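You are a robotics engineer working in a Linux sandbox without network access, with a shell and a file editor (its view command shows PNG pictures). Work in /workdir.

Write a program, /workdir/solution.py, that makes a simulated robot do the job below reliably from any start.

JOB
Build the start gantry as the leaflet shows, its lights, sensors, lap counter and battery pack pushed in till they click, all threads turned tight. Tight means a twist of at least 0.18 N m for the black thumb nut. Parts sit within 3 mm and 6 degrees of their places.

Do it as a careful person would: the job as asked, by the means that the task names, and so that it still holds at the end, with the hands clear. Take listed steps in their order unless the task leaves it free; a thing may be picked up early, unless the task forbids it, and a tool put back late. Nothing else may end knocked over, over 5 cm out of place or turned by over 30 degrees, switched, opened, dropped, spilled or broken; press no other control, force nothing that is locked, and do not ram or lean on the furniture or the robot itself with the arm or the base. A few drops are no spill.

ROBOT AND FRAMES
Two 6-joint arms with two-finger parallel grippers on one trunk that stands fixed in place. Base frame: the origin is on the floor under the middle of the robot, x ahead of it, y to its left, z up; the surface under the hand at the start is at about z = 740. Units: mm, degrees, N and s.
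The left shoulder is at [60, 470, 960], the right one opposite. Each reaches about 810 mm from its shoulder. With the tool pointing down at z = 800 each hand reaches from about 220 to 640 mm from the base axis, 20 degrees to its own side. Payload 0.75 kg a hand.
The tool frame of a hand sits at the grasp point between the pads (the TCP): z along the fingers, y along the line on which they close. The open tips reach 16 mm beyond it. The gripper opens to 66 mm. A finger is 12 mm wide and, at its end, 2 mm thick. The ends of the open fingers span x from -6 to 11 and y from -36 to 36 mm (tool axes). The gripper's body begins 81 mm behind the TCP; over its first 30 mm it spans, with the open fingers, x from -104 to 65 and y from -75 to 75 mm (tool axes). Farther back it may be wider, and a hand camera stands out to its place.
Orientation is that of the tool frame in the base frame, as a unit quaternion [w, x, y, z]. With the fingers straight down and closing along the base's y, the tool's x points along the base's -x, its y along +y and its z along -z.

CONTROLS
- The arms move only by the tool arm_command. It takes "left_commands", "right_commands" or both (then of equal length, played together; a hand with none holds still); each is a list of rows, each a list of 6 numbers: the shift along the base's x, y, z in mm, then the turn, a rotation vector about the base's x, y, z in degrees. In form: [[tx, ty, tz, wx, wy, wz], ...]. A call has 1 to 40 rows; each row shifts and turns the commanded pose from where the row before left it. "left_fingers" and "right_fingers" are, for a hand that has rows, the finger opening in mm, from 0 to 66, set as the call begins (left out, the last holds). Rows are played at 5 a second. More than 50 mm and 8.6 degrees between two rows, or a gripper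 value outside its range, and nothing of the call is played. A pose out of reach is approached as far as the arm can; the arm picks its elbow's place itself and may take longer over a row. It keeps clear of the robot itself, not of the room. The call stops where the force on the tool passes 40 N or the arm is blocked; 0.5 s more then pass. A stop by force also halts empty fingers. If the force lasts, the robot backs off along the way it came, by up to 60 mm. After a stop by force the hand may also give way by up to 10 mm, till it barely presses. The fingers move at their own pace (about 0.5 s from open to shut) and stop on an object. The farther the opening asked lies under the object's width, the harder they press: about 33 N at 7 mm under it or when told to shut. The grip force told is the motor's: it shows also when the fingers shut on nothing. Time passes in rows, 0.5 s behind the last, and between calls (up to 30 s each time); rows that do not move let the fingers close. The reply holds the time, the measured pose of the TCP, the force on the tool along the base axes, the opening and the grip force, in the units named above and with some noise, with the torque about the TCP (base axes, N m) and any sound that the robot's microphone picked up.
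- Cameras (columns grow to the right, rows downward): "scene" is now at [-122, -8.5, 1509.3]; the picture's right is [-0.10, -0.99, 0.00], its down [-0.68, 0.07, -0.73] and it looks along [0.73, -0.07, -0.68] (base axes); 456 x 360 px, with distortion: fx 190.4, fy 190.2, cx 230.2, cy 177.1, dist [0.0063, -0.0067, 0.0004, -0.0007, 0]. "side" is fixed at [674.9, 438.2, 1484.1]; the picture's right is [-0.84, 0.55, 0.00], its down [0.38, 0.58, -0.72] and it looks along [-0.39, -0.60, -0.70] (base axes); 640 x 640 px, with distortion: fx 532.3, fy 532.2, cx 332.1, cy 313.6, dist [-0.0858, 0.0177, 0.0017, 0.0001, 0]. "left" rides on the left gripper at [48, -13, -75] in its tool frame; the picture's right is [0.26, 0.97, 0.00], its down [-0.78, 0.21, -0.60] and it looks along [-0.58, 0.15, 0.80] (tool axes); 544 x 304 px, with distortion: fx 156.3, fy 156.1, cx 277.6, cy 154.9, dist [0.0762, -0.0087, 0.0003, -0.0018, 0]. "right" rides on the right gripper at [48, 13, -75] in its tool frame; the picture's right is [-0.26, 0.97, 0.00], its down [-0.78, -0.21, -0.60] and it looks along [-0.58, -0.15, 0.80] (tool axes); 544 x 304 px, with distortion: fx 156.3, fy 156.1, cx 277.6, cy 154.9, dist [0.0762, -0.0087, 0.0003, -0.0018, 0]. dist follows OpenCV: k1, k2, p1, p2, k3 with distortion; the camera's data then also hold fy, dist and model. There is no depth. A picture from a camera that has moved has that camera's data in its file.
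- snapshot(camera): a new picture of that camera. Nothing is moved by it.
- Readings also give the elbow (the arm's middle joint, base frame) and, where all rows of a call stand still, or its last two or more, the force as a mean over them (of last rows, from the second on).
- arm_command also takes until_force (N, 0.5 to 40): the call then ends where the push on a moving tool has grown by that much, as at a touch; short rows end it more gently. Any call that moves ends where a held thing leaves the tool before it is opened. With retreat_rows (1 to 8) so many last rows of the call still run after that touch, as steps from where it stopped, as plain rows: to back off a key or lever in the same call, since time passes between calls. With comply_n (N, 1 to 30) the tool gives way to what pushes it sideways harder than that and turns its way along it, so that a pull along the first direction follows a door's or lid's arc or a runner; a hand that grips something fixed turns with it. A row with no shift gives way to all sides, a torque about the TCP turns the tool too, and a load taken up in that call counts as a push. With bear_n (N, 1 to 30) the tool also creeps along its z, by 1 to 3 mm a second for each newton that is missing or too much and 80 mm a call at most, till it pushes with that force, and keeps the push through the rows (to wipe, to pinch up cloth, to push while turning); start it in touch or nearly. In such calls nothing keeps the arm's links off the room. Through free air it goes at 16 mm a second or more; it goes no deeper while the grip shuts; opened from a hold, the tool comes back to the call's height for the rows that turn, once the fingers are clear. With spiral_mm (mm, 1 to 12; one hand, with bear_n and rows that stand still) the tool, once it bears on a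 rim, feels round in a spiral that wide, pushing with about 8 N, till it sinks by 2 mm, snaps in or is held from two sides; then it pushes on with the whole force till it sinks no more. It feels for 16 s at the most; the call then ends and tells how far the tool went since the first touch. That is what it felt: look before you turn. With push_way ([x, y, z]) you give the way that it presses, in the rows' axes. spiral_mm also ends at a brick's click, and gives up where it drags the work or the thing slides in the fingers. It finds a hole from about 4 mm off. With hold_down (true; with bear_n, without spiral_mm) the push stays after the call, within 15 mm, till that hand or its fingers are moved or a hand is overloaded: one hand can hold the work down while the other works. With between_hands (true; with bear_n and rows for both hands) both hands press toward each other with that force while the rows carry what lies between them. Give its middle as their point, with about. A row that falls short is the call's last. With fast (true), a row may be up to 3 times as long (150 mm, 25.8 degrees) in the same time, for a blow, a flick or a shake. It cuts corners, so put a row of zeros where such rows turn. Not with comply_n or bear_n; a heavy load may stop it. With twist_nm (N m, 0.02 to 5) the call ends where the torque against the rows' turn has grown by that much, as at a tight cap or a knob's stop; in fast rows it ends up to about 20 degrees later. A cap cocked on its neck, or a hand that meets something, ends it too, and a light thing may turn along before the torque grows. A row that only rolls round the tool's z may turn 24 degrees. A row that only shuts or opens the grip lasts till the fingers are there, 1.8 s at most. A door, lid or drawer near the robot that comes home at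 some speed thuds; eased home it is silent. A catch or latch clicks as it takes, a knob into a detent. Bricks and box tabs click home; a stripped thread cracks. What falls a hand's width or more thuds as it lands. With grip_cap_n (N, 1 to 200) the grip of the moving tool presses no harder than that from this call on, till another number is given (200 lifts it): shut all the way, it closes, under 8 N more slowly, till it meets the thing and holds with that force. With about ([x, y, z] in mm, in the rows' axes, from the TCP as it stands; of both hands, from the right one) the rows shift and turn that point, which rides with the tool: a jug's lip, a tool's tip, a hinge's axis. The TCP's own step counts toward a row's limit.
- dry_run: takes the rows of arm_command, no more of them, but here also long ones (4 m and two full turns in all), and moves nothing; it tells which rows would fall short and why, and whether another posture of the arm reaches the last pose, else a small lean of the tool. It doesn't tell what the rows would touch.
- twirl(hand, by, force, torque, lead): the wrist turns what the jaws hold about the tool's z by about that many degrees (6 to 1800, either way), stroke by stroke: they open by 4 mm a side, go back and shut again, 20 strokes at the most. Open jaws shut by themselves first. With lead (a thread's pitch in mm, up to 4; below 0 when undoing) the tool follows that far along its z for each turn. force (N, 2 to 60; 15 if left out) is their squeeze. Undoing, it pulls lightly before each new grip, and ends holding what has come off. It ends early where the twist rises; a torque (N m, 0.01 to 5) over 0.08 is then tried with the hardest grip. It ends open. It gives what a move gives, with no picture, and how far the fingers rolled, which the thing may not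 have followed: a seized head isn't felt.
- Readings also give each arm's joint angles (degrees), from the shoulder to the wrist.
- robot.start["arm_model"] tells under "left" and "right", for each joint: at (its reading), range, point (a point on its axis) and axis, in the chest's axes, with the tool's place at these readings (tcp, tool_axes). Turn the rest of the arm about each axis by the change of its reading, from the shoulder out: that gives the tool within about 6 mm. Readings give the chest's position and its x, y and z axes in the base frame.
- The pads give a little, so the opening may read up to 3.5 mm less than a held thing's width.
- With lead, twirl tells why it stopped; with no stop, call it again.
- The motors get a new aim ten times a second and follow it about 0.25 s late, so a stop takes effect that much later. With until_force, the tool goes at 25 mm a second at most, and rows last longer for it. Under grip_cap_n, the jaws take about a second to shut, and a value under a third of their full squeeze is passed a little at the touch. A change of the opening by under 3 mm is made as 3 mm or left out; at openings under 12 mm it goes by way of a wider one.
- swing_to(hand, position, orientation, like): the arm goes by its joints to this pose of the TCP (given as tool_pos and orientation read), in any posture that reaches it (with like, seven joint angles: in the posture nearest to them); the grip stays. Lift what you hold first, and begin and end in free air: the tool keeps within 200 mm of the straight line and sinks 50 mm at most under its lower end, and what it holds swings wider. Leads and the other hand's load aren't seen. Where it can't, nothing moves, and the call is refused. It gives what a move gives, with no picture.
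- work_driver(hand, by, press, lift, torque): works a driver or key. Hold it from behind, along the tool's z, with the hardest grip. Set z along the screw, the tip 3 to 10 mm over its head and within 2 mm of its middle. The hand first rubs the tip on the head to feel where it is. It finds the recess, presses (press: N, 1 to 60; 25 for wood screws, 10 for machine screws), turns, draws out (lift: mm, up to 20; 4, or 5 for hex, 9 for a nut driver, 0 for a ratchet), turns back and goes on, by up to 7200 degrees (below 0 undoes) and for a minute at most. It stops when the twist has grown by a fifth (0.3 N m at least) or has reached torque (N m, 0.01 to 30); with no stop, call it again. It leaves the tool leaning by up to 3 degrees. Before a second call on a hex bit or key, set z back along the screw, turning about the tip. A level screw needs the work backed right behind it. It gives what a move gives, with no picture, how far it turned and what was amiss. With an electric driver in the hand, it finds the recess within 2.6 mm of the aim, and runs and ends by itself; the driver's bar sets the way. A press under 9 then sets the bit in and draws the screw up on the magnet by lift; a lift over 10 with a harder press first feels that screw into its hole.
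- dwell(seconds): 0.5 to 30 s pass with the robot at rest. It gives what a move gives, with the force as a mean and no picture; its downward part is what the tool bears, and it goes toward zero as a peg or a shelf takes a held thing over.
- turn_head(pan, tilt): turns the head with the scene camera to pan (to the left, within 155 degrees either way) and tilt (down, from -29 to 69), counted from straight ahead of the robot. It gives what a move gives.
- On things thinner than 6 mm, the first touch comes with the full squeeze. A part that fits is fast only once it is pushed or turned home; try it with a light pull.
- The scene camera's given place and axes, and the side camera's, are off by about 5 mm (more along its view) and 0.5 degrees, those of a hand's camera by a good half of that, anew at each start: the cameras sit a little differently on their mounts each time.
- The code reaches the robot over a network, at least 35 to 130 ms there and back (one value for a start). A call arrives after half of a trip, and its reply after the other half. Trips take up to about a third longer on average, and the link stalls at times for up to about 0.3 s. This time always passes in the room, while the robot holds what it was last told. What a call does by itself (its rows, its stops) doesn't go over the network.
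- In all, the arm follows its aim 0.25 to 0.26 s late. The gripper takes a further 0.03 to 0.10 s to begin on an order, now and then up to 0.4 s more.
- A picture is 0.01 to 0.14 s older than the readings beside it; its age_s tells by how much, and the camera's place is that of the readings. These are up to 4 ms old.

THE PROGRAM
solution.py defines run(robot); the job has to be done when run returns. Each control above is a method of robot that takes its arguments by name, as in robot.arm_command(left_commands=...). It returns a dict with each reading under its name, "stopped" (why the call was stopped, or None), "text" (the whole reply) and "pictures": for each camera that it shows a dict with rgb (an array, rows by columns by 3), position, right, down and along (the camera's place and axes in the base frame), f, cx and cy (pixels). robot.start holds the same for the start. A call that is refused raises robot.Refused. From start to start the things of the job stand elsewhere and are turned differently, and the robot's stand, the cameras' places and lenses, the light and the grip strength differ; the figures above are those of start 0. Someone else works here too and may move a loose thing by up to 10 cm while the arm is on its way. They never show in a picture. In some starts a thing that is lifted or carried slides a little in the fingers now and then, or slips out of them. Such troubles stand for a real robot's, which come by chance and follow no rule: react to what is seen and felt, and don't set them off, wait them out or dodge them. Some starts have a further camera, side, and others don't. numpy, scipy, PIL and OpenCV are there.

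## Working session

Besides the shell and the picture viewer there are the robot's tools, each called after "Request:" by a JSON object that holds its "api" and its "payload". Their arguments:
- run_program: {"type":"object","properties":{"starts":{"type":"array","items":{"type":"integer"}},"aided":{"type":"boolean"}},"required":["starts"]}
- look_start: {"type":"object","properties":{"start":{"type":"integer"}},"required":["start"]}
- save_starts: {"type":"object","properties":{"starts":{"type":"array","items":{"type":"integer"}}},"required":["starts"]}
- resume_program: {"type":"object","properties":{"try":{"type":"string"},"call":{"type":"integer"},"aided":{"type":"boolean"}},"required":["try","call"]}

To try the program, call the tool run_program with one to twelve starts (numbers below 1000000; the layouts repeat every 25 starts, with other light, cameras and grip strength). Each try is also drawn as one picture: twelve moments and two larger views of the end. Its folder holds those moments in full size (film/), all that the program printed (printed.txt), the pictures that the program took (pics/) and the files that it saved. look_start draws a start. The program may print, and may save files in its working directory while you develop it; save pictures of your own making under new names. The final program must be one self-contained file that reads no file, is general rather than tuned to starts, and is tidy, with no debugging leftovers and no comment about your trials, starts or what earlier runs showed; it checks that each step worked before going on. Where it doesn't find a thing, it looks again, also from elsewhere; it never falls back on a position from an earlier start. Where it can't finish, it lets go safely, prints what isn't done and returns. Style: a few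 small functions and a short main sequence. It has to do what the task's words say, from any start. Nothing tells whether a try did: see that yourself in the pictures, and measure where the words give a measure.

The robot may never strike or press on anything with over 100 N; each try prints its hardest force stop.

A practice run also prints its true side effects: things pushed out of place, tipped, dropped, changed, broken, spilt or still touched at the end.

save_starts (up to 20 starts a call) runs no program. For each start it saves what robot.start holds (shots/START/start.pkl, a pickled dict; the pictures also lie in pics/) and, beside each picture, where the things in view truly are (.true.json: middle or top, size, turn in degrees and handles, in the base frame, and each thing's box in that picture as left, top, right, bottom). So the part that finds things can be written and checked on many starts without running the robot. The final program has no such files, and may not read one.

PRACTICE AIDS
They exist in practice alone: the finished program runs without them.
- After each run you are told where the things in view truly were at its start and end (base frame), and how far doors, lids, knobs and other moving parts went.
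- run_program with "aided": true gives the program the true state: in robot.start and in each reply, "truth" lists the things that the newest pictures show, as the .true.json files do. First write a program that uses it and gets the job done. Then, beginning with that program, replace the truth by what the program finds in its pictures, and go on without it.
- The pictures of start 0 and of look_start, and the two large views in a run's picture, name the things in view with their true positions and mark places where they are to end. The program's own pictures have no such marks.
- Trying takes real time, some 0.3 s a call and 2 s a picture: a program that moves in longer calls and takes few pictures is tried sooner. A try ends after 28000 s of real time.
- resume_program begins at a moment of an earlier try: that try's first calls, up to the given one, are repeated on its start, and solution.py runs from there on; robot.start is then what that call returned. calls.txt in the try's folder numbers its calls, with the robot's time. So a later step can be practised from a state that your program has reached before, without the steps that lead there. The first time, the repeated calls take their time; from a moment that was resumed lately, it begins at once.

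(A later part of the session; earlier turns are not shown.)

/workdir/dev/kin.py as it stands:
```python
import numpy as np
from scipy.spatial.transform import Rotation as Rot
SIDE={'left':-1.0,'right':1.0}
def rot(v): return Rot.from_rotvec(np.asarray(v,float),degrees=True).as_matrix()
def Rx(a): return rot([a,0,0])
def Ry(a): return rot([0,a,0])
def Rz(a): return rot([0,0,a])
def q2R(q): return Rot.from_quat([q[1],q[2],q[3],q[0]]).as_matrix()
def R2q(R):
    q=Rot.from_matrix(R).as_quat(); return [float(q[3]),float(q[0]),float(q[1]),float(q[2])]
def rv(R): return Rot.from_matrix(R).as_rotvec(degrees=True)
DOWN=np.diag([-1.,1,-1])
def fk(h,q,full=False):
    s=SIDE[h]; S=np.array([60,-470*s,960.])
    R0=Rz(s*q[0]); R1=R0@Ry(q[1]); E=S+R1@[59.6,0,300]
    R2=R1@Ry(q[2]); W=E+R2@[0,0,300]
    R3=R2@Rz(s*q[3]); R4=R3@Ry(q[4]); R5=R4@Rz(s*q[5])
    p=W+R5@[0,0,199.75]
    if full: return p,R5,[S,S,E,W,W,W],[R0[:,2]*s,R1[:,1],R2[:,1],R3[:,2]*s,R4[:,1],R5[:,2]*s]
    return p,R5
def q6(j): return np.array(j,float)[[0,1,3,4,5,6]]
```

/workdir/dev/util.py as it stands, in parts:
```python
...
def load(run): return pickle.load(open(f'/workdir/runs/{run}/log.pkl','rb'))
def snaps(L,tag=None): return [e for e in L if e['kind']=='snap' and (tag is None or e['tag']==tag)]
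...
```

View /workdir/v/a.png

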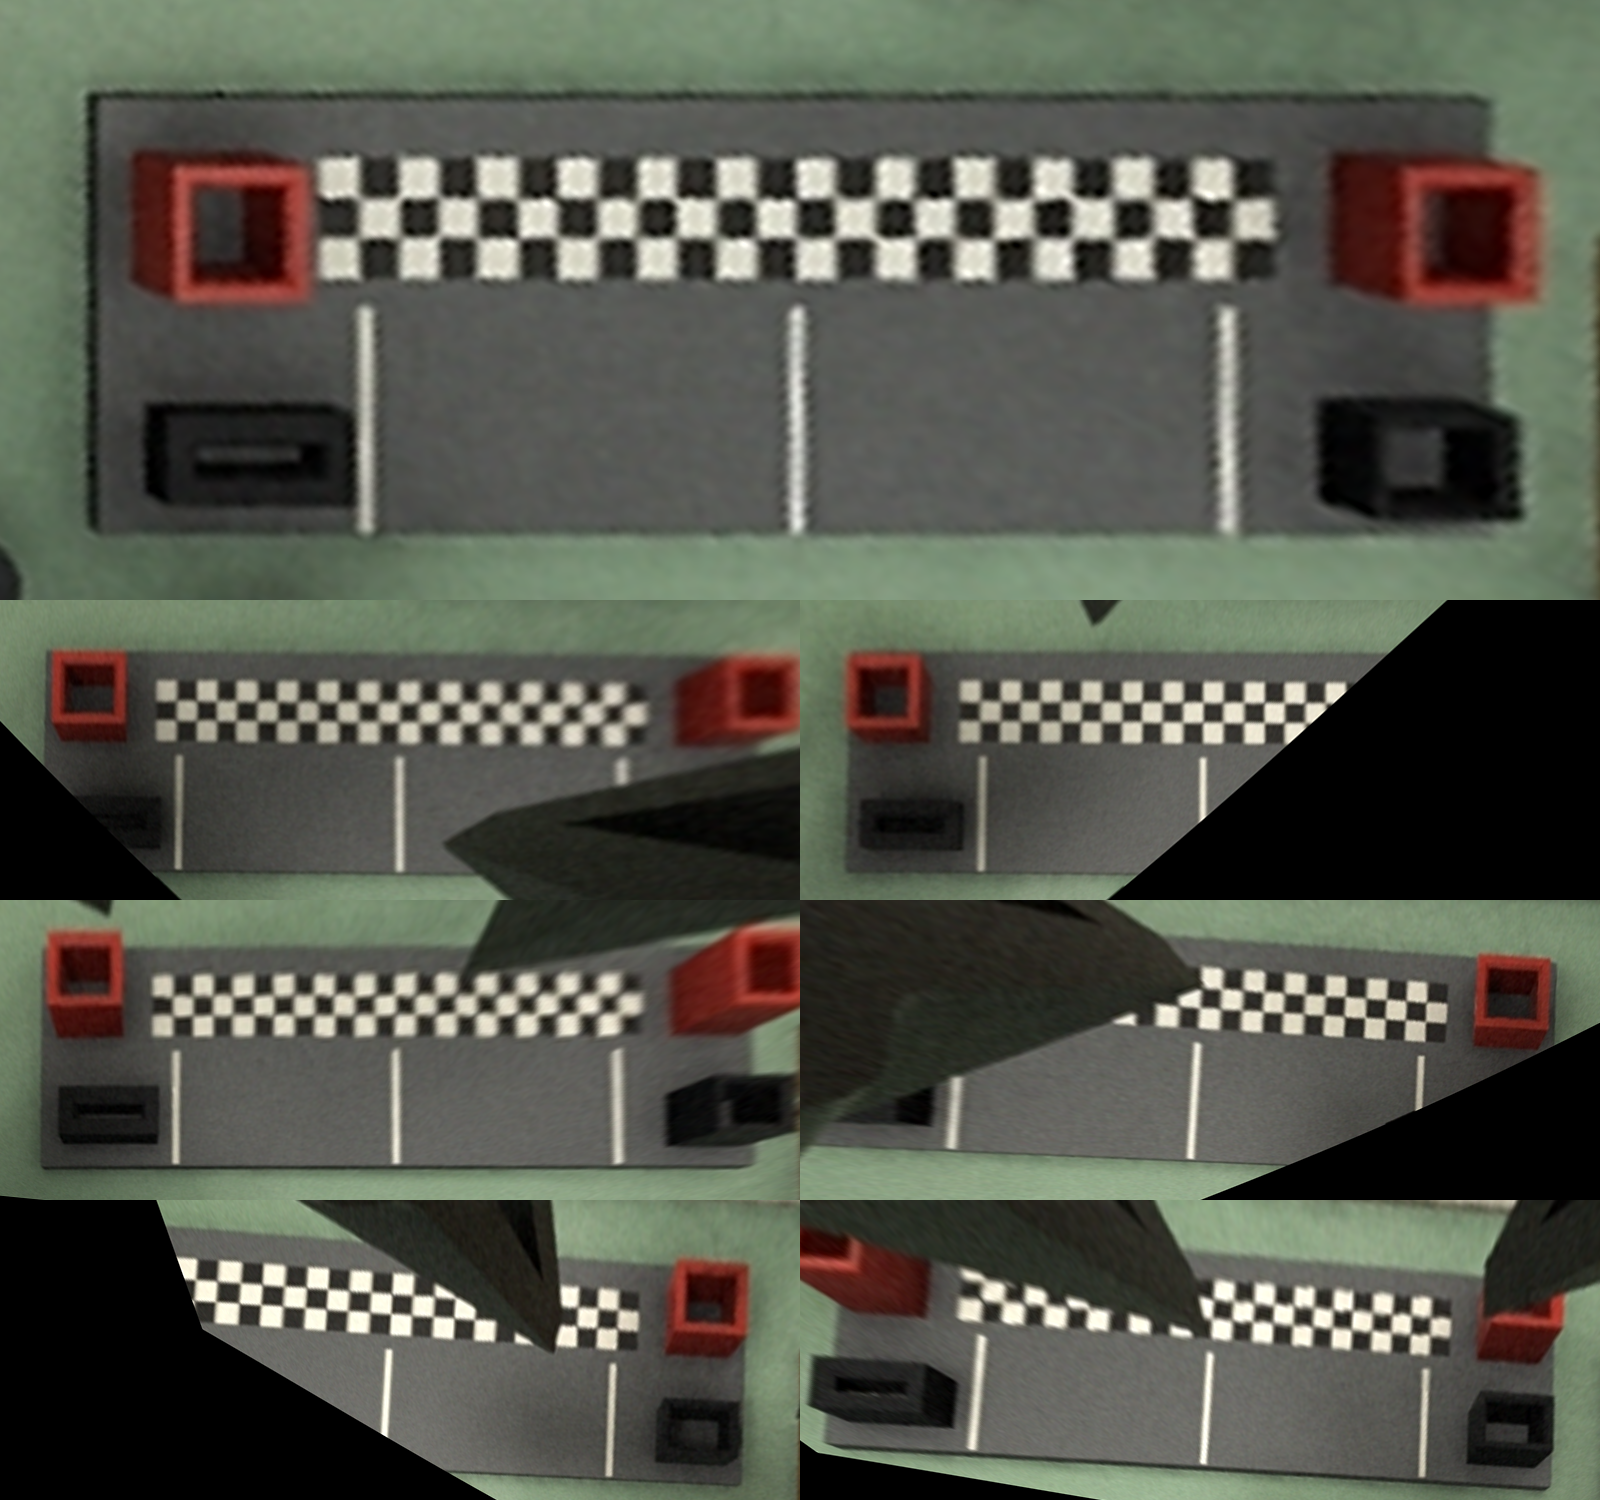

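```bash
cd /workdir/dev; mkdir -p src; cat > src/a_geom.py <<'E'
import cv2
import numpy as np
from scipy.optimize import least_squares
from scipy.spatial import ConvexHull
from scipy.spatial.transform import Rotation

# ---------------------------------------------------------------- geometry
# A pose is a 4x4 matrix; lengths are in mm and angles in degrees.

X, Y, Z = np.eye(3)


def unit(v):
    return np.asarray(v, float) / (np.linalg.norm(v, axis=-1, keepdims=True) + 1e-12)


def rot(vector):
    return cv2.Rodrigues(np.radians(np.asarray(vector, float)))[0]


def rotvec(R):
    return Rotation.from_matrix(R[:3, :3]).as_rotvec(degrees=True)


def angle(a, b):
    return float(np.degrees(np.arccos(np.clip(unit(a) @ unit(b), -1, 1))))


def wrap(a, period=360.0):
    return (a + period / 2) % period - period / 2


def heading(v):
    return float(np.degrees(np.arctan2(v[1], v[0])))


def level(azimuth):
    return rot(azimuth * Z) @ X


def align(a, b):
    """The shortest turn that takes direction a to direction b."""
    return rot(unit(np.cross(a, b)) * angle(a, b))


def pose(p=(0, 0, 0), R=None):
    T = np.eye(4)
    T[:3, 3] = p
    if R is not None:
        T[:3, :3] = R
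    return T


def inv(T):
    return pose(-T[:3, :3].T @ T[:3, 3], T[:3, :3].T)


def apply(T, points):
    return np.asarray(points, float) @ T[:3, :3].T + T[:3, 3]


def shifted(T, shift):
    return pose(T[:3, 3] + shift, T[:3, :3])


def nudged(T, step):
    """T shifted by step[:3] and turned by step[3:] about its own origin, in the outer axes."""
    return pose(T[:3, 3] + step[:3], rot(step[3:]) @ T[:3, :3])


def difference(A, B):
    """The step that nudges B onto A."""
    return np.r_[A[:3, 3] - B[:3, 3], rotvec(A[:3, :3] @ B[:3, :3].T)]
E
cat > src/b_shapes.py <<'E'


# ---------------------------------------------------------------- shapes
# Every thing is a list of convex solids of one colour each.

COLOURS = dict(table=(118, 148, 118), plate=(82, 82, 82), white=(215, 213, 195), black=(28, 28, 27),
               red=(165, 42, 33), yellow=(200, 165, 35), green=(38, 135, 58), blue=(42, 80, 150),
               orange=(205, 100, 30), purple=(85, 42, 115), wood=(160, 112, 62), steel=(150, 143, 125),
               mirror=(105, 125, 105), pit=(45, 25, 22), hand=(25, 25, 22))
CODE = {name: i for i, name in enumerate(COLOURS)}
PALETTE = np.array(list(COLOURS.values()), float)


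class Solid:
    """A convex body. With `face` it is a print on a surface that looks that way."""

    def __init__(self, points, colour, face=None, traced=True):
        points = np.asarray(points, float)
        if face is not None:
            points = np.vstack([points, points - 0.02 * np.asarray(face)])
        hull = ConvexHull(points)
        planes = hull.equations
        self.points, self.colour, self.flat = points[hull.vertices], CODE[colour], face is not None
        self.planes = planes[np.unique(planes.round(4) + 0.0, axis=0, return_index=True)[1]]
        self.middle = (points.min(0) + points.max(0)) / 2
        self.radius = np.linalg.norm(points - self.middle, axis=1).max()
        self.edges = []
        for i, neighbours in enumerate(hull.neighbors if traced else []):
            for k, j in enumerate(neighbours):
                n, m = planes[i, :3], planes[j, :3]
                if i < j and n @ m < 0.9999 and (face is None or max(n @ face, m @ face) > 0.99):
                    ends = points[np.delete(hull.simplices[i], k)]
                    self.edges.append(np.vstack([ends, n, m] if face is None else [ends, face, face]))

    def entry(self, origin, rays):
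        """How far each unit ray goes till it enters the solid."""
        slope = rays @ self.planes[:, :3].T
        t = -(self.planes[:, :3] @ origin + self.planes[:, 3]) / np.where(slope == 0, 1e-12, slope)
        first, last = np.where(slope < 0, t, 0).max(1), np.where(slope >= 0, t, np.inf).min(1)
        return np.where((first <= last) & (last > 0), first, np.inf)


class Shape:
    def __init__(self, *solids):
        self.solids = solids
        self.edges = np.array([e for s in solids for e in s.edges]).reshape(-1, 4, 3)
        self.owner = np.array([i for i, s in enumerate(solids) for _ in s.edges], int)
        self.points = np.vstack([s.points for s in solids])
        self.middle = (self.points.min(0) + self.points.max(0)) / 2
        self.radius = np.linalg.norm(self.points - self.middle, axis=1).max()


def box(xs, ys, zs, colour, **options):
    return Solid([(x, y, z) for x in np.atleast_1d(xs) for y in np.atleast_1d(ys) for z in np.atleast_1d(zs)],
                 colour, **options)


def lathe(profile, colour, x=0.0, y=0.0, **options):
    turns = np.radians(np.arange(7.5, 360, 15))
    return Solid([(x + 1.005 * r * np.cos(a), y + 1.005 * r * np.sin(a), z) for r, z in profile for a in turns],
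                 colour, **options)


def span(middle, width):
    return middle - width / 2, middle + width / 2
E
cat > src/d_vision.py <<'E'


# ---------------------------------------------------------------- pictures and fitting

class View:
    """A picture with its lens and the pose of its camera."""

    def __init__(self, picture, camera=None):
        self.rgb = np.asarray(picture['rgb'], np.float32)
        self.focal = np.array([picture['f'], picture.get('fy', picture['f'])])
        self.centre = np.array([picture['cx'], picture['cy']])
        self.lens = np.array(picture.get('dist', np.zeros(5)), float)
        axes = np.column_stack([picture['right'], picture['down'], picture['along']])
        self.given = pose(picture['position'], Rotation.from_matrix(axes).as_matrix())
        self.camera = self.given if camera is None else camera
        self.size = np.array(self.rgb.shape[1::-1])

    def pixels(self, points):
        """Pixels of points given in the camera's frame."""
        depth = np.maximum(points[..., 2], 1e-3)
        x, y = points[..., 0] / depth, points[..., 1] / depth
        k1, k2, p1, p2, k3 = self.lens
        r2 = np.minimum(x * x + y * y, 5.0)
        gain = 1 + r2 * (k1 + r2 * (k2 + r2 * k3))
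        bent = [x * gain + 2 * p1 * x * y + p2 * (r2 + 2 * np.minimum(x * x, 5)),
                y * gain + 2 * p2 * x * y + p1 * (r2 + 2 * np.minimum(y * y, 5))]
        return np.where(points[..., 2:] > 1, np.stack(bent, -1) * self.focal + self.centre, -1e4)

    def project(self, points):
        return self.pixels(apply(inv(self.camera), points))

    def rays(self, pixels):
        """Unit rays through pixels, in the camera's frame."""
        goal = (np.asarray(pixels, float) - self.centre) / self.focal
        flat = goal.copy()
        for _ in range(8):
            ahead = np.concatenate([flat, np.ones_like(flat[..., :1])], -1)
            flat += 0.85 * (goal - (self.pixels(10 * ahead) - self.centre) / self.focal)
        return unit(np.concatenate([flat, np.ones_like(flat[..., :1])], -1))

    def on_plane(self, pixels, z):
        rays = self.rays(pixels) @ self.camera[:3, :3].T
        return self.camera[:3, 3] + rays * (z - self.camera[2, 3]) / np.minimum(rays[..., 2:], -1e-3)

    def inside(self, pixels, margin=2):
        return ((pixels >= margin) & (pixels <= self.size - 1 - margin)).all(-1)

    def sample(self, pixels, image=None):
        grid = pixels.astype(np.float32)
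        return cv2.remap(self.rgb if image is None else image, grid[..., 0], grid[..., 1], cv2.INTER_CUBIC,
                         borderMode=cv2.BORDER_REPLICATE)


def cast(things, rays):
    """For camera rays and (shape, pose in the camera's frame) pairs: depth, thing, solid and colour hit first."""
    depth = np.full(len(rays), np.inf)
    hit = np.tile([-1, -1, CODE['table']], (len(rays), 1))
    for i, (shape, T) in enumerate(things):
        origin, local = inv(T)[:3, 3], rays @ T[:3, :3]

        def passing(body, among):
            offset = body.middle - origin
            return among[offset @ offset - (local[among] @ offset) ** 2 < body.radius ** 2]

        near = passing(shape, np.arange(len(rays)))
        for j, solid in enumerate(shape.solids if len(near) else []):
            index = passing(solid, near)
            t = solid.entry(origin, local[index])
            nearer = t < depth[index]
            depth[index[nearer]], hit[index[nearer]] = t[nearer], (i, j, solid.colour)
    return depth, hit[:, 0], hit[:, 1], hit[:, 2]


def outline(view, things, which, spacing):
    """Visible points on the colour edges of things[which]: model points, pixels, normals and colour steps."""
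    shape, T = things[which]
    a, b, n, m = shape.edges.transpose(1, 0, 2)
    sight = inv(T)[:3, 3] - a
    front, other = (n * sight).sum(1) > 0, (m * sight).sum(1) > 0
    sharp = ((n * m).sum(1) < 0.6) | (n == m).all(1)
    shown = (front != other) | (front & sharp)
    a, b, owner = a[shown], b[shown], shape.owner[shown]
    ends = apply(T, a), apply(T, b)
    length = np.linalg.norm(unit(ends[0]) - unit(ends[1]), axis=1) * view.focal[0]
    marks = np.arange(spacing / 2, length.sum(), spacing)
    i = np.searchsorted(np.cumsum(length), marks)
    points = b[i] + (a - b)[i] * ((np.cumsum(length)[i] - marks) / length[i])[:, None]
    seen = apply(T, points)
    pixels = view.pixels(seen)
    normals = unit(view.pixels(apply(T, points + 0.05 * unit(b - a)[i])) - pixels) @ [[0, 1], [-1, 0]]
    good = view.inside(pixels, 3)
    points, seen, pixels, normals, owner = points[good], seen[good], pixels[good], normals[good], owner[i][good]
    sides = [cast(things, view.rays(pixels + s * normals)) for s in (-1.0, 1.0)]
    own = [(thing == which) & (solid == owner) for _, thing, solid, _ in sides]
    hidden = [~o & (s[0] < np.linalg.norm(seen, axis=1) - 3) & ((s[1] != which) | (s[3] == CODE['hand']))
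              for o, s in zip(own, sides)]
    steps = PALETTE[sides[1][3]] - PALETTE[sides[0][3]]
    good = (own[0] != own[1]) & ~hidden[0] & ~hidden[1] & (np.linalg.norm(steps, axis=1) > 40)
    return points[good], pixels[good], normals[good], steps[good]


def find_edges(view, pixels, normals, steps, reach):
    """Along each normal, the three places most like the expected colour step, and how like it they are."""
    s = np.arange(-reach - 1.0, reach + 1.01, 0.5)
    lines = pixels[:, None] + s[:, None] * normals[:, None]
    aside = 0.7 * normals[:, None, ::-1] * [1, -1]
    profile = (view.sample(lines - aside) + view.sample(lines) + view.sample(lines + aside)) / 3
    change = profile[:, 2:] - profile[:, :-2]
    rise = (change * unit(steps)[:, None]).sum(2)
    likeness = np.clip(rise / (np.linalg.norm(change, axis=2) + 1), 0, 1) ** 3
    strength = np.minimum(rise / (0.2 * np.linalg.norm(steps, axis=1, keepdims=True)), 1 + rise / 300) * likeness
    before, here, after = rise[:, :-2], rise[:, 1:-1], rise[:, 2:]
    strength = np.where((here >= before) & (here > after) & (here > 5), strength[:, 1:-1], 0)
    places = s[2:-2] + 0.25 * (before - after) / np.minimum(before - 2 * here + after, -1e-6)
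    best = np.argsort(-strength, axis=1)[:, :3]
    return np.take_along_axis(places, best, 1), np.take_along_axis(strength, best, 1)


def fit_edges(views, arrange, fitted, spread, reaches=(6, 3, 2), spacing=2.5, noise=0.7):
    """Find the parameters x (prior: 0 +- spread) for which the things' edges lie on the pictures' edges.

    arrange(x) gives, for each view, (shape, pose in the camera's frame) pairs; `fitted` says which are traced.
    Returns x, its covariance, and for each traced thing the number of edge points and the share that agree.
    """
    spread = np.asarray(spread, float)
    x, information = np.zeros(len(spread)), np.diag(spread ** -2.0)
    counts = np.zeros((len(fitted), 2))
    for reach in reaches:
        scenes, data = arrange(x), []
        for v, view in enumerate(views):
            for k, which in enumerate(fitted):
                points, pixels, normals, steps = outline(view, scenes[v], which, spacing)
                if len(points):
                    data.append((v, k, points, pixels, normals, *find_edges(view, pixels, normals, steps, reach)))
        if not data:
            break

        def offsets(x):
            scenes = arrange(x)
            return np.concatenate([((views[v].pixels(apply(scenes[v][fitted[k]][1], points)) - pixels) * normals).sum(1)
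                                   for v, k, points, pixels, normals, *_ in data])

        places, strengths = (np.vstack([d[i] for d in data]) for i in (5, 6))
        start, origin = x.copy(), offsets(x)
        J = np.column_stack([(offsets(x + 0.01 * s * e) - origin) / (0.01 * s) for s, e in zip(spread, np.eye(len(x)))])
        for width in np.r_[np.geomspace(reach, 0.7, 8), 0.7, 0.7]:
            misses = places - (origin + J @ (x - start))[:, None]
            weights = strengths / (1 + (misses / width) ** 2) ** 2
            best = np.arange(len(misses)), weights.argmax(1)
            miss, weight = misses[best], weights[best] / noise ** 2
            information = J.T @ (J * weight[:, None]) + np.diag(spread ** -2.0)
            x = x + np.linalg.solve(information, J.T @ (weight * miss) - x / spread ** 2)
        agree = (np.abs(miss) < 0.9) & (strengths[best] > 0.25)
        owner = np.concatenate([np.full(len(d[2]), d[1]) for d in data])
        counts = np.array([[(owner == k).sum(), agree[owner == k].sum() / max((owner == k).sum(), 1)]
                           for k in range(len(fitted))])
    return x, np.linalg.inv(information), counts
E
cat > src/c_models.py <<'E'


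TABLE = 740.0
PLATE = 4.0


def base_shape():
    top = PLATE
    solids = [box(span(0, 110), span(0, 350), (0, top), 'plate'), box((10, 40), span(0, 240), top + 0.05, 'black', face=Z)]
    solids += [box(span(15 + 10 * i, 10), span(115 - 10 * j, 10), top + 0.1, 'white', face=Z)
               for i in range(3) for j in range(24) if (i + j) % 2 == 0]
    solids += [box((-54, 3), span(y, 4), top + 0.1, 'white', face=Z) for y in (-108, 0, 108)]
    return Shape(*solids)


BASE = base_shape()
E
cat > lib.py <<'E'
import glob as _g
for _f in sorted(_g.glob('/workdir/dev/src/[a-f]_*.py')): exec(compile(open(_f).read(),_f,'exec'))
import pickle
from util import load,snaps,mont,ortho,q6
import kin
np.set_printoptions(precision=2,suppress=True,linewidth=170)
def draw(view,things,fitted,k=3,boxx=None,spacing=1.5):
    im=cv2.resize(np.clip(view.rgb,0,255).astype(np.uint8),None,fx=k,fy=k,interpolation=cv2.INTER_CUBIC)
    for w in fitted:
        _,px,_,_=outline(view,things,w,spacing)
        for u,v in (px+0.5)*k-0.5: cv2.circle(im,(int(round(u*8)),int(round(v*8))),6,(255,0,255),-1,cv2.LINE_AA,3)
    if boxx is not None:
        x0,y0,x1,y1=[int(max(0,b)*k) for b in boxx]; im=im[y0:y1,x0:x1]
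    return im
def toolpose(r,h): return pose(r[h+'_tool_pos'],kin.q2R(r[h+'_orientation']))
E
cat > t1.py <<'E'
from lib import *
import time
def coarse(view,B,things=()):
    # ortho template match
    res=2.0
    xs=np.arange(-110,110,res);ys=np.arange(-230,230,res)
    G=np.stack(list(np.meshgrid(xs,ys,indexing='ij'))+[np.full((len(xs),len(ys)),PLATE)],-1)
    px=view.project(apply(B,G)); im=view.sample(px); 
    ok=view.inside(px); g=im.min(2)
    g=g-cv2.blur(g,(9,9)); g[~ok]=0
    white=np.zeros(G.shape[:2],np.float32)
    for s in BASE.solids[2:]:
        lo,hi=s.points.min(0),s.points.max(0)
        white[(G[...,0]>=lo[0])&(G[...,0]<hi[0])&(G[...,1]>=lo[1])&(G[...,1]<hi[1])]=1 if hi[0]>5 else 3
    white-=cv2.blur(white,(9,9))
    best=(-1,)
    for a in np.arange(-8,8.1,0.7):
      for sc in(0.94,0.97,1,1.03,1.06):
        M=cv2.getRotationMatrix2D((115,55),a,sc); t=cv2.warpAffine(white,M,white.shape[::-1])[20:-20,20:-20]
        r=cv2.matchTemplate(g,t,cv2.TM_CCORR); i=np.unravel_index(r.argmax(),r.shape)
        if r.max()>best[0]: best=(r.max(),a,sc,(i[0]-20)*res,(i[1]-20)*res)
    _,a,sc,dx,dy=best
    P=np.array([[x,y,PLATE] for x in(-50,40) for y in(-120,0,120)],float)
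    Q=P.copy();Q[:,:2]=(P@rot([0,0,a]).T)[:,:2]*sc+[dx,dy]
    r=unit(apply(inv(view.camera)@B,Q))
    f=lambda x:np.r_[((unit(apply(inv(nudged(view.camera,x))@B,P))-r)*156).ravel(),x/[8,8,8,4,4,4]]
    return nudged(view.camera,least_squares(f,np.zeros(6)).x)
if __name__=='__main__':
  out={}
  for run,b in(('005_start1',(435,-65)),('005_start2',(435,-65)),('005_start14',(485,-65))):
    L=load(run);B=pose([*b,740]);res=[];ims=[]
    for e in snaps(L,'cal'):
        v=View(e['pic']);t=time.time()
        C=coarse(v,B)
        arr=lambda x:[[(BASE,inv(nudged(C,x))@B)]]
        x,cov,n=fit_edges([v],arr,[0],[8,8,8,4,4,4],reaches=(4,3,2,2))
        C2=nudged(C,x);T=toolpose(e['r'],e['cam'])
        Tt=C2@inv(v.given)@T
        print(e['cam'],n[0],difference(Tt,T),np.sqrt(np.diag(cov)),'%.2f'%(time.time()-t),q6(e['r'][e['cam']+'_joint angles']).round())
        res.append((e['cam'],C2,cov,n[0]));ims.append(draw(v,arr(x)[0],[0],1))
    out[run]=res
  pickle.dump(out,open('cal.pkl','wb'))
E
python3 t1.py
```

```text
left [633.     0.82] [ 3.43 -3.88 -3.78  0.36 -1.28  0.68] [0.97 0.44 0.55 0.1  0.26 0.06] 0.57 [53. 39. 64. -1. 66. -5.]
left [474.     0.98] [ 4.99 -1.16 -3.91  0.34 -0.77  0.48] [1.28 0.66 0.56 0.15 0.33 0.06] 0.52 [52. 40. 61. -2. 72. 77.]
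left [575.     0.91] [ 2.11 -4.87 -2.66  0.28 -0.88  0.09] [0.37 0.3  0.42 0.07 0.13 0.04] 0.55 [54. 27. 92. -8. 35. 41.]
left [275.     0.98] [ 5.05 -2.72 -2.68  0.24 -0.62  0.2 ] [1.61 0.94 0.95 0.23 0.45 0.09] 0.51 [ 50.  26.  87. -11.  50.  77.]
left [585.     0.61] [ 4.89 -3.24 -4.6   0.82 -1.19  0.62] [1.16 0.95 0.91 0.23 0.31 0.07] 0.75 [49. 33. 72.  0. 71. 16.]
left [569.     0.63] [ 2.22 -5.14 -3.74  0.23 -1.65  0.32] [0.77 0.52 0.72 0.14 0.25 0.08] 0.57 [52. 28. 88. -9. 49.  9.]
left [443.     0.93] [ 3.75 -4.85 -2.28 -0.08 -0.96 -0.02] [0.87 0.44 0.65 0.1  0.23 0.08] 0.58 [ 52.  23.  93. -16.  40.  45.]
left [569.     0.72] [ 4.89 -2.96 -4.86  0.35 -1.3   0.49] [1.27 0.57 0.99 0.13 0.35 0.08] 0.63 [51. 29. 79. -2. 65.  2.]
left [486.     0.96] [ 2.77 -4.6  -2.67  0.12 -0.92  0.18] [0.83 0.4  0.54 0.09 0.23 0.06] 0.62 [50. 29. 83. -6. 42. 32.]
left [594.     0.97] [ 4.54 -2.8  -3.44  0.51 -1.31  0.64] [0.8  0.34 0.42 0.07 0.21 0.04] 0.54 [52. 41. 59. -4. 72. 45.]
left [585.     0.64] [ 3.37 -3.69 -5.31  0.58 -1.55  0.41] [1.02 0.6  0.87 0.15 0.31 0.09] 0.65 [50. 29. 85.  1. 59. 10.]
left [656.     0.82] [ 3.75 -3.32 -4.45  0.57 -1.36  0.91] [1.23 0.51 0.49 0.12 0.31 0.05] 0.72 [51. 47. 48.  0. 80. -1.]
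left [571.     0.53] [ 2.12 -6.33 -2.02  0.19 -1.1   0.15] [0.78 0.48 0.66 0.16 0.23 0.08] 0.58 [ 49.  26.  93. -13.  37.  -3.]
left [626.     0.79] [ 4.21 -3.4  -3.63  0.3  -1.29  0.71] [1.16 0.62 0.59 0.13 0.29 0.06] 0.52 [53. 38. 62. -3. 70.  5.]
left [618.     0.61] [ 5.22 -2.91 -4.51  0.76 -1.26  0.69] [1.62 0.78 1.08 0.18 0.45 0.08] 0.54 [50. 38. 65.  1. 78. 13.]
left [633.     0.56] [ 2.77 -4.93 -4.08  0.65 -1.4   0.38] [0.75 0.51 0.62 0.17 0.23 0.05] 0.55 [47. 31. 83. -2. 52.  3.]
right [641.     0.69] [ 2.08  7.08 -0.97 -2.39 -1.46  2.24] [0.61 0.33 0.44 0.1  0.2  0.04] 0.49 [ 40.  20. 106.  -5.  31.   5.]
right [554.     0.81] [ 7.6   1.49 -1.32 -2.78 -1.69  2.29] [0.57 0.29 0.4  0.07 0.2  0.05] 0.52 [ 41.  23. 101.  -1.  51.  55.]
right [636.    0.8] [ 4.43  6.65  0.21 -2.16 -1.98  2.45] [0.26 0.28 0.33 0.06 0.11 0.04] 0.62 [ 50.  19. 113. -20.  28.  57.]
right [414.     0.96] [ 8.69  0.71 -0.57 -3.02 -1.37  1.83] [1.12 0.54 0.43 0.14 0.33 0.06] 0.56 [40. 26. 90. -2. 59. 62.]
right [525.     0.94] [ 3.91  7.16  0.18 -2.17 -1.77  2.56] [0.28 0.22 0.36 0.05 0.12 0.05] 0.54 [ 43.  14. 121. -25.  20.  58.]
right [601.     0.59] [ 4.73  5.23 -1.53 -2.25 -1.63  2.52] [0.4  0.47 0.52 0.12 0.17 0.07] 0.56 [ 43.  18. 113.  -3.  34.  23.]
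right [730.     0.62] [ 6.8   3.87 -1.58 -2.7  -1.54  1.97] [0.79 0.38 0.58 0.09 0.26 0.06] 0.59 [43. 26. 93. -0. 59. 14.]
right [560.     0.75] [ 0.66  6.75 -2.21 -2.13 -1.15  2.85] [0.36 0.23 0.47 0.07 0.14 0.04] 0.57 [ 35.  14. 121.  22.  20.  -2.]
right [708.     0.72] [ 4.3   5.51 -0.15 -2.26 -1.61  2.07] [0.65 0.44 0.44 0.11 0.21 0.07] 0.59 [46. 24. 98. -6. 46.  8.]
right [649.     0.71] [ 0.22  7.72 -1.39 -2.12 -1.45  2.78] [0.31 0.14 0.25 0.05 0.12 0.04] 0.60 [ 38.  22. 114.   5.  16.  12.]
right [635.     0.67] [ 4.04  4.39 -1.89 -2.33 -1.73  2.36] [0.46 0.46 0.45 0.11 0.18 0.07] 0.58 [ 44.  22. 104.   2.  42.  16.]
right [544.     0.95] [ 3.35  5.45 -0.75 -2.43 -1.67  2.49] [0.42 0.25 0.41 0.06 0.15 0.05] 0.58 [ 40.  15. 116.  -2.  26.  39.]
right [473.     0.94] [ 5.71  2.6  -0.77 -2.52 -1.85  2.5 ] [0.55 0.33 0.48 0.08 0.2  0.06] 0.57 [ 41.  17. 112.  -3.  35.  63.]
right [679.     0.83] [ 5.43  3.62 -1.54 -2.89 -2.28  1.73] [0.52 0.21 0.22 0.05 0.16 0.03] 0.56 [42. 31. 85. -0. 57. 32.]
right [596.     0.93] [ 6.05  2.81 -0.26 -2.56 -1.86  2.29] [0.42 0.3  0.26 0.09 0.17 0.05] 0.53 [45. 29. 97. -9. 38. 80.]
right [667.     0.83] [ 3.95  4.29 -1.84 -2.66 -1.54  1.75] [1.02 0.32 0.47 0.08 0.31 0.05] 0.48 [ 43.  32.  82.   1.  64. -17.]
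left [612.     0.87] [-3.58  0.48  4.45 -0.92 -1.07 -3.78] [0.97 0.42 0.57 0.09 0.25 0.06] 0.40 [54. 38. 64. -1. 66. -5.]
left [505.     0.98] [-3.59 -2.55  5.06 -0.9  -0.61 -3.87] [1.22 0.56 0.59 0.12 0.31 0.05] 0.43 [52. 40. 61. -2. 72. 77.]
left [551.     0.91] [-7.29 -0.49  4.4  -0.06 -2.   -3.5 ] [0.4  0.33 0.5  0.08 0.14 0.05] 0.61 [54. 27. 93. -8. 35. 41.]
left [320.     0.98] [-5.46 -2.11  4.63 -0.09 -1.05 -3.85] [1.48 0.74 1.03 0.17 0.4  0.08] 0.56 [ 50.  26.  88. -11.  50.  77.]
left [559.    0.6] [-2.5  -0.74  4.09 -1.18 -0.64 -3.79] [1.45 0.95 1.09 0.22 0.37 0.09] 0.60 [49. 33. 73.  0. 71. 16.]
left [579.     0.71] [-6.53 -0.97  3.   -0.3  -1.86 -3.73] [0.86 0.46 0.73 0.12 0.27 0.07] 0.59 [52. 28. 88. -9. 49.  9.]
left [434.     0.93] [-6.94 -0.7   3.84  0.2  -1.6  -3.77] [0.8  0.42 0.63 0.1  0.18 0.07] 0.66 [ 53.  23.  93. -16.  40.  45.]
left [570.     0.78] [-2.86 -0.37  3.04 -1.12 -0.9  -3.85] [1.18 0.52 0.86 0.12 0.31 0.07] 0.93 [51. 29. 80. -2. 65.  3.]
left [495.     0.95] [-6.49  0.11  4.13  0.02 -1.93 -3.58] [0.74 0.38 0.53 0.09 0.19 0.05] 0.77 [51. 29. 83. -6. 42. 32.]
left [656.     0.95] [-5.28 -1.75  4.88 -0.66 -1.08 -3.84] [0.68 0.36 0.42 0.08 0.17 0.04] 0.67 [52. 40. 60. -4. 71. 46.]
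left [579.    0.7] [-3.09 -0.38  3.26 -1.19 -1.13 -3.81] [1.04 0.53 0.87 0.13 0.3  0.09] 0.75 [50. 29. 84.  1. 60. 10.]
left [632.     0.84] [-3.04 -0.08  4.45 -1.16 -0.81 -3.78] [1.26 0.49 0.53 0.11 0.31 0.05] 0.67 [52. 46. 49. -0. 80. -1.]
left [551.     0.57] [-5.7  -0.23  4.7   0.39 -1.43 -3.58] [0.79 0.5  0.65 0.15 0.22 0.08] 0.58 [ 49.  25.  93. -13.  37.  -3.]
left [606.     0.84] [-3.47  0.03  4.58 -0.86 -0.88 -3.81] [1.16 0.54 0.63 0.12 0.29 0.06] 0.48 [53. 38. 63. -3. 70.  5.]
left [591.     0.69] [-2.43 -0.86  4.12 -1.43 -0.44 -3.82] [1.5  0.66 1.07 0.15 0.4  0.08] 0.43 [51. 38. 66.  1. 77. 13.]
left [605.     0.59] [-4.99 -0.73  3.79 -0.4  -1.6  -3.65] [0.76 0.56 0.66 0.17 0.23 0.06] 0.64 [47. 31. 84. -2. 52.  4.]
right [634.     0.79] [-1.36  1.06 -1.04  0.32 -0.63  0.82] [0.57 0.28 0.42 0.08 0.19 0.04] 0.64 [ 41.  20. 106.  -5.  31.   6.]
right [567.     0.84] [-0.36 -0.24 -2.27  0.3  -1.21  0.73] [0.52 0.27 0.38 0.07 0.18 0.04] 0.83 [ 40.  24. 101.  -1.  51.  55.]
right [612.     0.85] [-1.79  1.39 -1.07  0.45 -0.74  1.  ] [0.26 0.29 0.33 0.06 0.1  0.05] 0.60 [ 50.  18. 113. -21.  29.  58.]
right [432.     0.97] [ 0.4  -0.23 -1.63  0.21 -0.86  0.58] [1.16 0.56 0.48 0.14 0.33 0.06] 0.54 [40. 26. 90. -2. 59. 62.]
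right [509.     0.95] [-2.12  1.69 -1.21  0.47 -0.78  1.1 ] [0.29 0.24 0.4  0.05 0.12 0.05] 0.57 [ 43.  14. 122. -24.  20.  57.]
right [584.     0.64] [-0.78  0.95 -1.48  0.32 -0.74  0.7 ] [0.35 0.37 0.51 0.1  0.14 0.06] 0.52 [ 43.  19. 113.  -4.  34.  24.]
right [718.     0.64] [ 0.93  0.32 -1.84  0.34 -0.27  0.59] [0.75 0.55 0.54 0.14 0.24 0.06] 0.51 [43. 27. 93. -1. 59. 14.]
right [552.     0.87] [-1.48 -0.26 -2.02  0.11 -0.98  0.7 ] [0.33 0.21 0.45 0.07 0.13 0.04] 0.52 [ 35.  14. 122.  22.  19.  -2.]
right [690.     0.76] [-0.53  1.13 -1.35  0.32 -0.43  0.69] [0.63 0.43 0.42 0.11 0.2  0.06] 0.53 [46. 24. 97. -7. 46.  9.]
right [618.     0.83] [-1.42  0.57 -1.19  0.33 -0.96  0.92] [0.33 0.14 0.23 0.04 0.12 0.04] 0.50 [ 38.  23. 114.   4.  16.  13.]
right [629.     0.72] [-0.71  0.37 -1.96  0.37 -0.82  0.69] [0.41 0.43 0.42 0.11 0.15 0.06] 0.51 [ 44.  23. 104.   1.  43.  16.]
right [524.     0.95] [-1.73  0.55 -1.27  0.28 -1.15  0.81] [0.44 0.26 0.44 0.06 0.16 0.05] 0.56 [ 40.  15. 115.  -2.  26.  38.]
right [472.     0.95] [-1.15 -0.11 -1.61  0.34 -1.31  0.79] [0.56 0.37 0.52 0.09 0.2  0.06] 0.56 [ 41.  17. 112.  -3.  36.  62.]
right [713.    0.9] [-0.9   0.52 -1.71  0.24 -1.19  0.5 ] [0.49 0.21 0.22 0.05 0.15 0.03] 0.51 [42. 31. 85. -1. 57. 32.]
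right [606.     0.92] [-1.13  0.4  -1.11  0.3  -1.11  0.9 ] [0.42 0.31 0.27 0.09 0.17 0.05] 0.63 [45. 29. 97. -9. 39. 79.]
right [665.     0.86] [ 0.17  0.61 -1.73  0.19 -0.32  0.58] [0.93 0.29 0.41 0.07 0.28 0.05] 0.67 [ 43.  32.  82.   0.  64. -17.]
left [492.     0.94] [-1.87  1.92  0.79 -0.94 -0.94 -0.98] [0.66 0.37 0.59 0.08 0.19 0.05] 0.56 [48. 31. 80. -5. 46. 44.]
left [598.     0.78] [ 1.43  0.39 -0.52 -1.59 -0.5  -1.1 ] [1.   0.47 0.76 0.11 0.29 0.07] 0.63 [46. 35. 72.  1. 62.  2.]
left [523.     0.72] [-0.84  1.02  0.42 -1.14 -0.95 -0.89] [0.67 0.38 0.72 0.1  0.2  0.05] 0.59 [46. 32. 80.  1. 52. 26.]
left [547.     0.92] [-1.59  0.88  1.21 -1.03 -0.95 -1.05] [0.53 0.34 0.52 0.08 0.16 0.05] 0.61 [49. 34. 76. -6. 49. 30.]
left [662.     0.94] [-1.6   0.92  0.53 -1.21 -0.66 -1.34] [0.52 0.28 0.32 0.06 0.15 0.04] 0.51 [49. 51. 44. -4. 73. 40.]
left [548.     0.96] [-1.91  2.23  1.25 -1.25  0.09 -1.48] [0.91 0.52 0.51 0.11 0.25 0.06] 0.54 [52. 49. 47. -7. 72. 77.]
left [600.     0.76] [-0.12  0.9   0.23 -1.34 -0.57 -1.15] [0.88 0.32 0.56 0.09 0.23 0.03] 0.59 [43. 42. 57. -0. 74. 23.]
left [635.     0.89] [-0.6   1.29  0.61 -1.34 -0.15 -1.39] [0.81 0.51 0.52 0.1  0.2  0.05] 0.51 [51. 52. 36. -2. 88. 50.]
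left [627.     0.72] [ 0.55 -0.06  0.62 -1.43 -0.59 -1.12] [0.76 0.39 0.57 0.11 0.24 0.06] 0.45 [46. 40. 67. -2. 60.  0.]
left [467.     0.99] [-0.22  1.8   0.51 -1.29 -0.18 -1.21] [1.21 0.31 0.55 0.08 0.31 0.04] 0.35 [43. 43. 56.  0. 75. 50.]
left [550.     0.67] [-0.37 -0.32  0.58 -1.09 -0.9  -0.97] [0.86 0.58 0.7  0.15 0.22 0.09] 0.38 [47. 28. 86. -9. 43.  3.]
left [601.     0.97] [ 0.1  -1.64 -0.31 -1.6  -0.77 -1.08] [0.98 0.37 0.57 0.1  0.24 0.05] 0.58 [ 45.  41.  59.   0.  74. -24.]
left [431.     0.95] [-2.93  1.73  0.25 -1.15 -0.6  -1.21] [0.69 0.49 0.62 0.1  0.22 0.07] 0.57 [49. 35. 76. -4. 55. 78.]
left [511.     0.97] [-1.04  1.39  1.2  -1.09 -0.79 -1.19] [0.91 0.42 0.46 0.09 0.23 0.06] 0.62 [48. 44. 54. -3. 62. 34.]
left [579.     0.94] [-1.89  1.28  0.96 -0.94 -0.93 -1.06] [0.36 0.29 0.38 0.06 0.13 0.05] 0.62 [50. 37. 76. -8. 44. 44.]
left [568.    0.9] [ 1.   -1.4  -1.51 -1.78 -0.54 -1.13] [0.91 0.41 0.69 0.1  0.23 0.07] 0.58 [ 45.  40.  62.   1.  78. -13.]
right [635.     0.56] [ 1.93 -0.51 -5.26 -2.39  0.43  6.12] [0.87 0.44 0.89 0.11 0.3  0.09] 0.58 [37. 27. 92.  0. 59.  9.]
right [629.     0.67] [ 1.    1.46 -7.35 -2.94 -0.16  6.23] [0.68 0.5  0.55 0.14 0.21 0.07] 0.60 [34. 22. 99.  4. 42. -5.]
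right [570.     0.79] [-0.23  3.28 -7.59 -3.72 -0.61  6.2 ] [0.35 0.23 0.35 0.06 0.14 0.07] 0.55 [ 39.  22. 111.  -6.  20. -22.]
right [498.     0.94] [ 2.59  1.6  -5.94 -3.99 -1.03  5.89] [0.43 0.31 0.4  0.08 0.18 0.06] 0.54 [ 39.  25. 104. -11.  26.  70.]
right [700.     0.73] [ 3.54 -1.93 -4.65 -2.5   0.22  5.79] [0.65 0.38 0.38 0.08 0.18 0.04] 0.51 [41. 34. 75. -0. 71. 44.]
right [637.     0.56] [ 1.56  0.07 -6.04 -2.65  0.18  6.14] [0.81 0.64 0.75 0.17 0.27 0.08] 0.46 [36. 25. 95.  1. 52.  9.]
right [645.     0.75] [ 1.11  0.64 -6.82 -2.91  0.06  6.32] [0.74 0.31 0.58 0.08 0.26 0.06] 0.41 [ 36.  24.  98.   1.  43. -12.]
right [701.     0.78] [ 2.05 -0.3  -5.22 -2.73  0.23  6.16] [0.7  0.36 0.46 0.08 0.22 0.06] 0.54 [40. 30. 87.  0. 54. -2.]
right [467.     0.93] [ 2.54  0.93 -6.22 -3.52 -0.5   6.22] [0.4  0.24 0.41 0.07 0.18 0.05] 0.56 [ 36.  25. 105.  -6.  31.  63.]
right [630.     0.86] [ 0.19 -0.04 -5.91 -2.68  0.43  6.08] [0.71 0.22 0.36 0.07 0.22 0.06] 0.57 [ 35.  32.  85.  -0.  57. -28.]
right [578.     0.56] [ 1.68 -0.18 -6.11 -2.61 -0.02  6.25] [0.59 0.33 0.55 0.09 0.2  0.05] 0.62 [36. 27. 94.  2. 53. 26.]
right [677.     0.75] [ 1.8  -0.32 -5.67 -2.9   0.05  5.95] [0.6  0.24 0.37 0.07 0.18 0.03] 0.63 [34. 29. 86. -0. 57. 22.]
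right [559.     0.82] [-1.85  4.37 -8.73 -2.87 -0.47  6.64] [0.67 0.29 0.45 0.08 0.2  0.07] 0.62 [ 32.  18. 109.  17.  29. -49.]
right [836.     0.67] [ 1.78 -0.1  -5.11 -2.64  0.24  6.01] [0.33 0.24 0.23 0.07 0.13 0.03] 0.56 [39. 39. 78. -1. 60. 19.]
right [553.     0.92] [ 0.51  3.67 -7.47 -3.4  -0.84  6.37] [0.61 0.26 0.37 0.07 0.2  0.06] 0.65 [ 34.  25. 102.   9.  25.  31.]
right [475.     0.96] [ 2.31  0.2  -5.85 -3.35 -0.2   6.03] [0.81 0.32 0.43 0.09 0.27 0.04] 0.66 [35. 28. 92. -1. 44. 53.]
```

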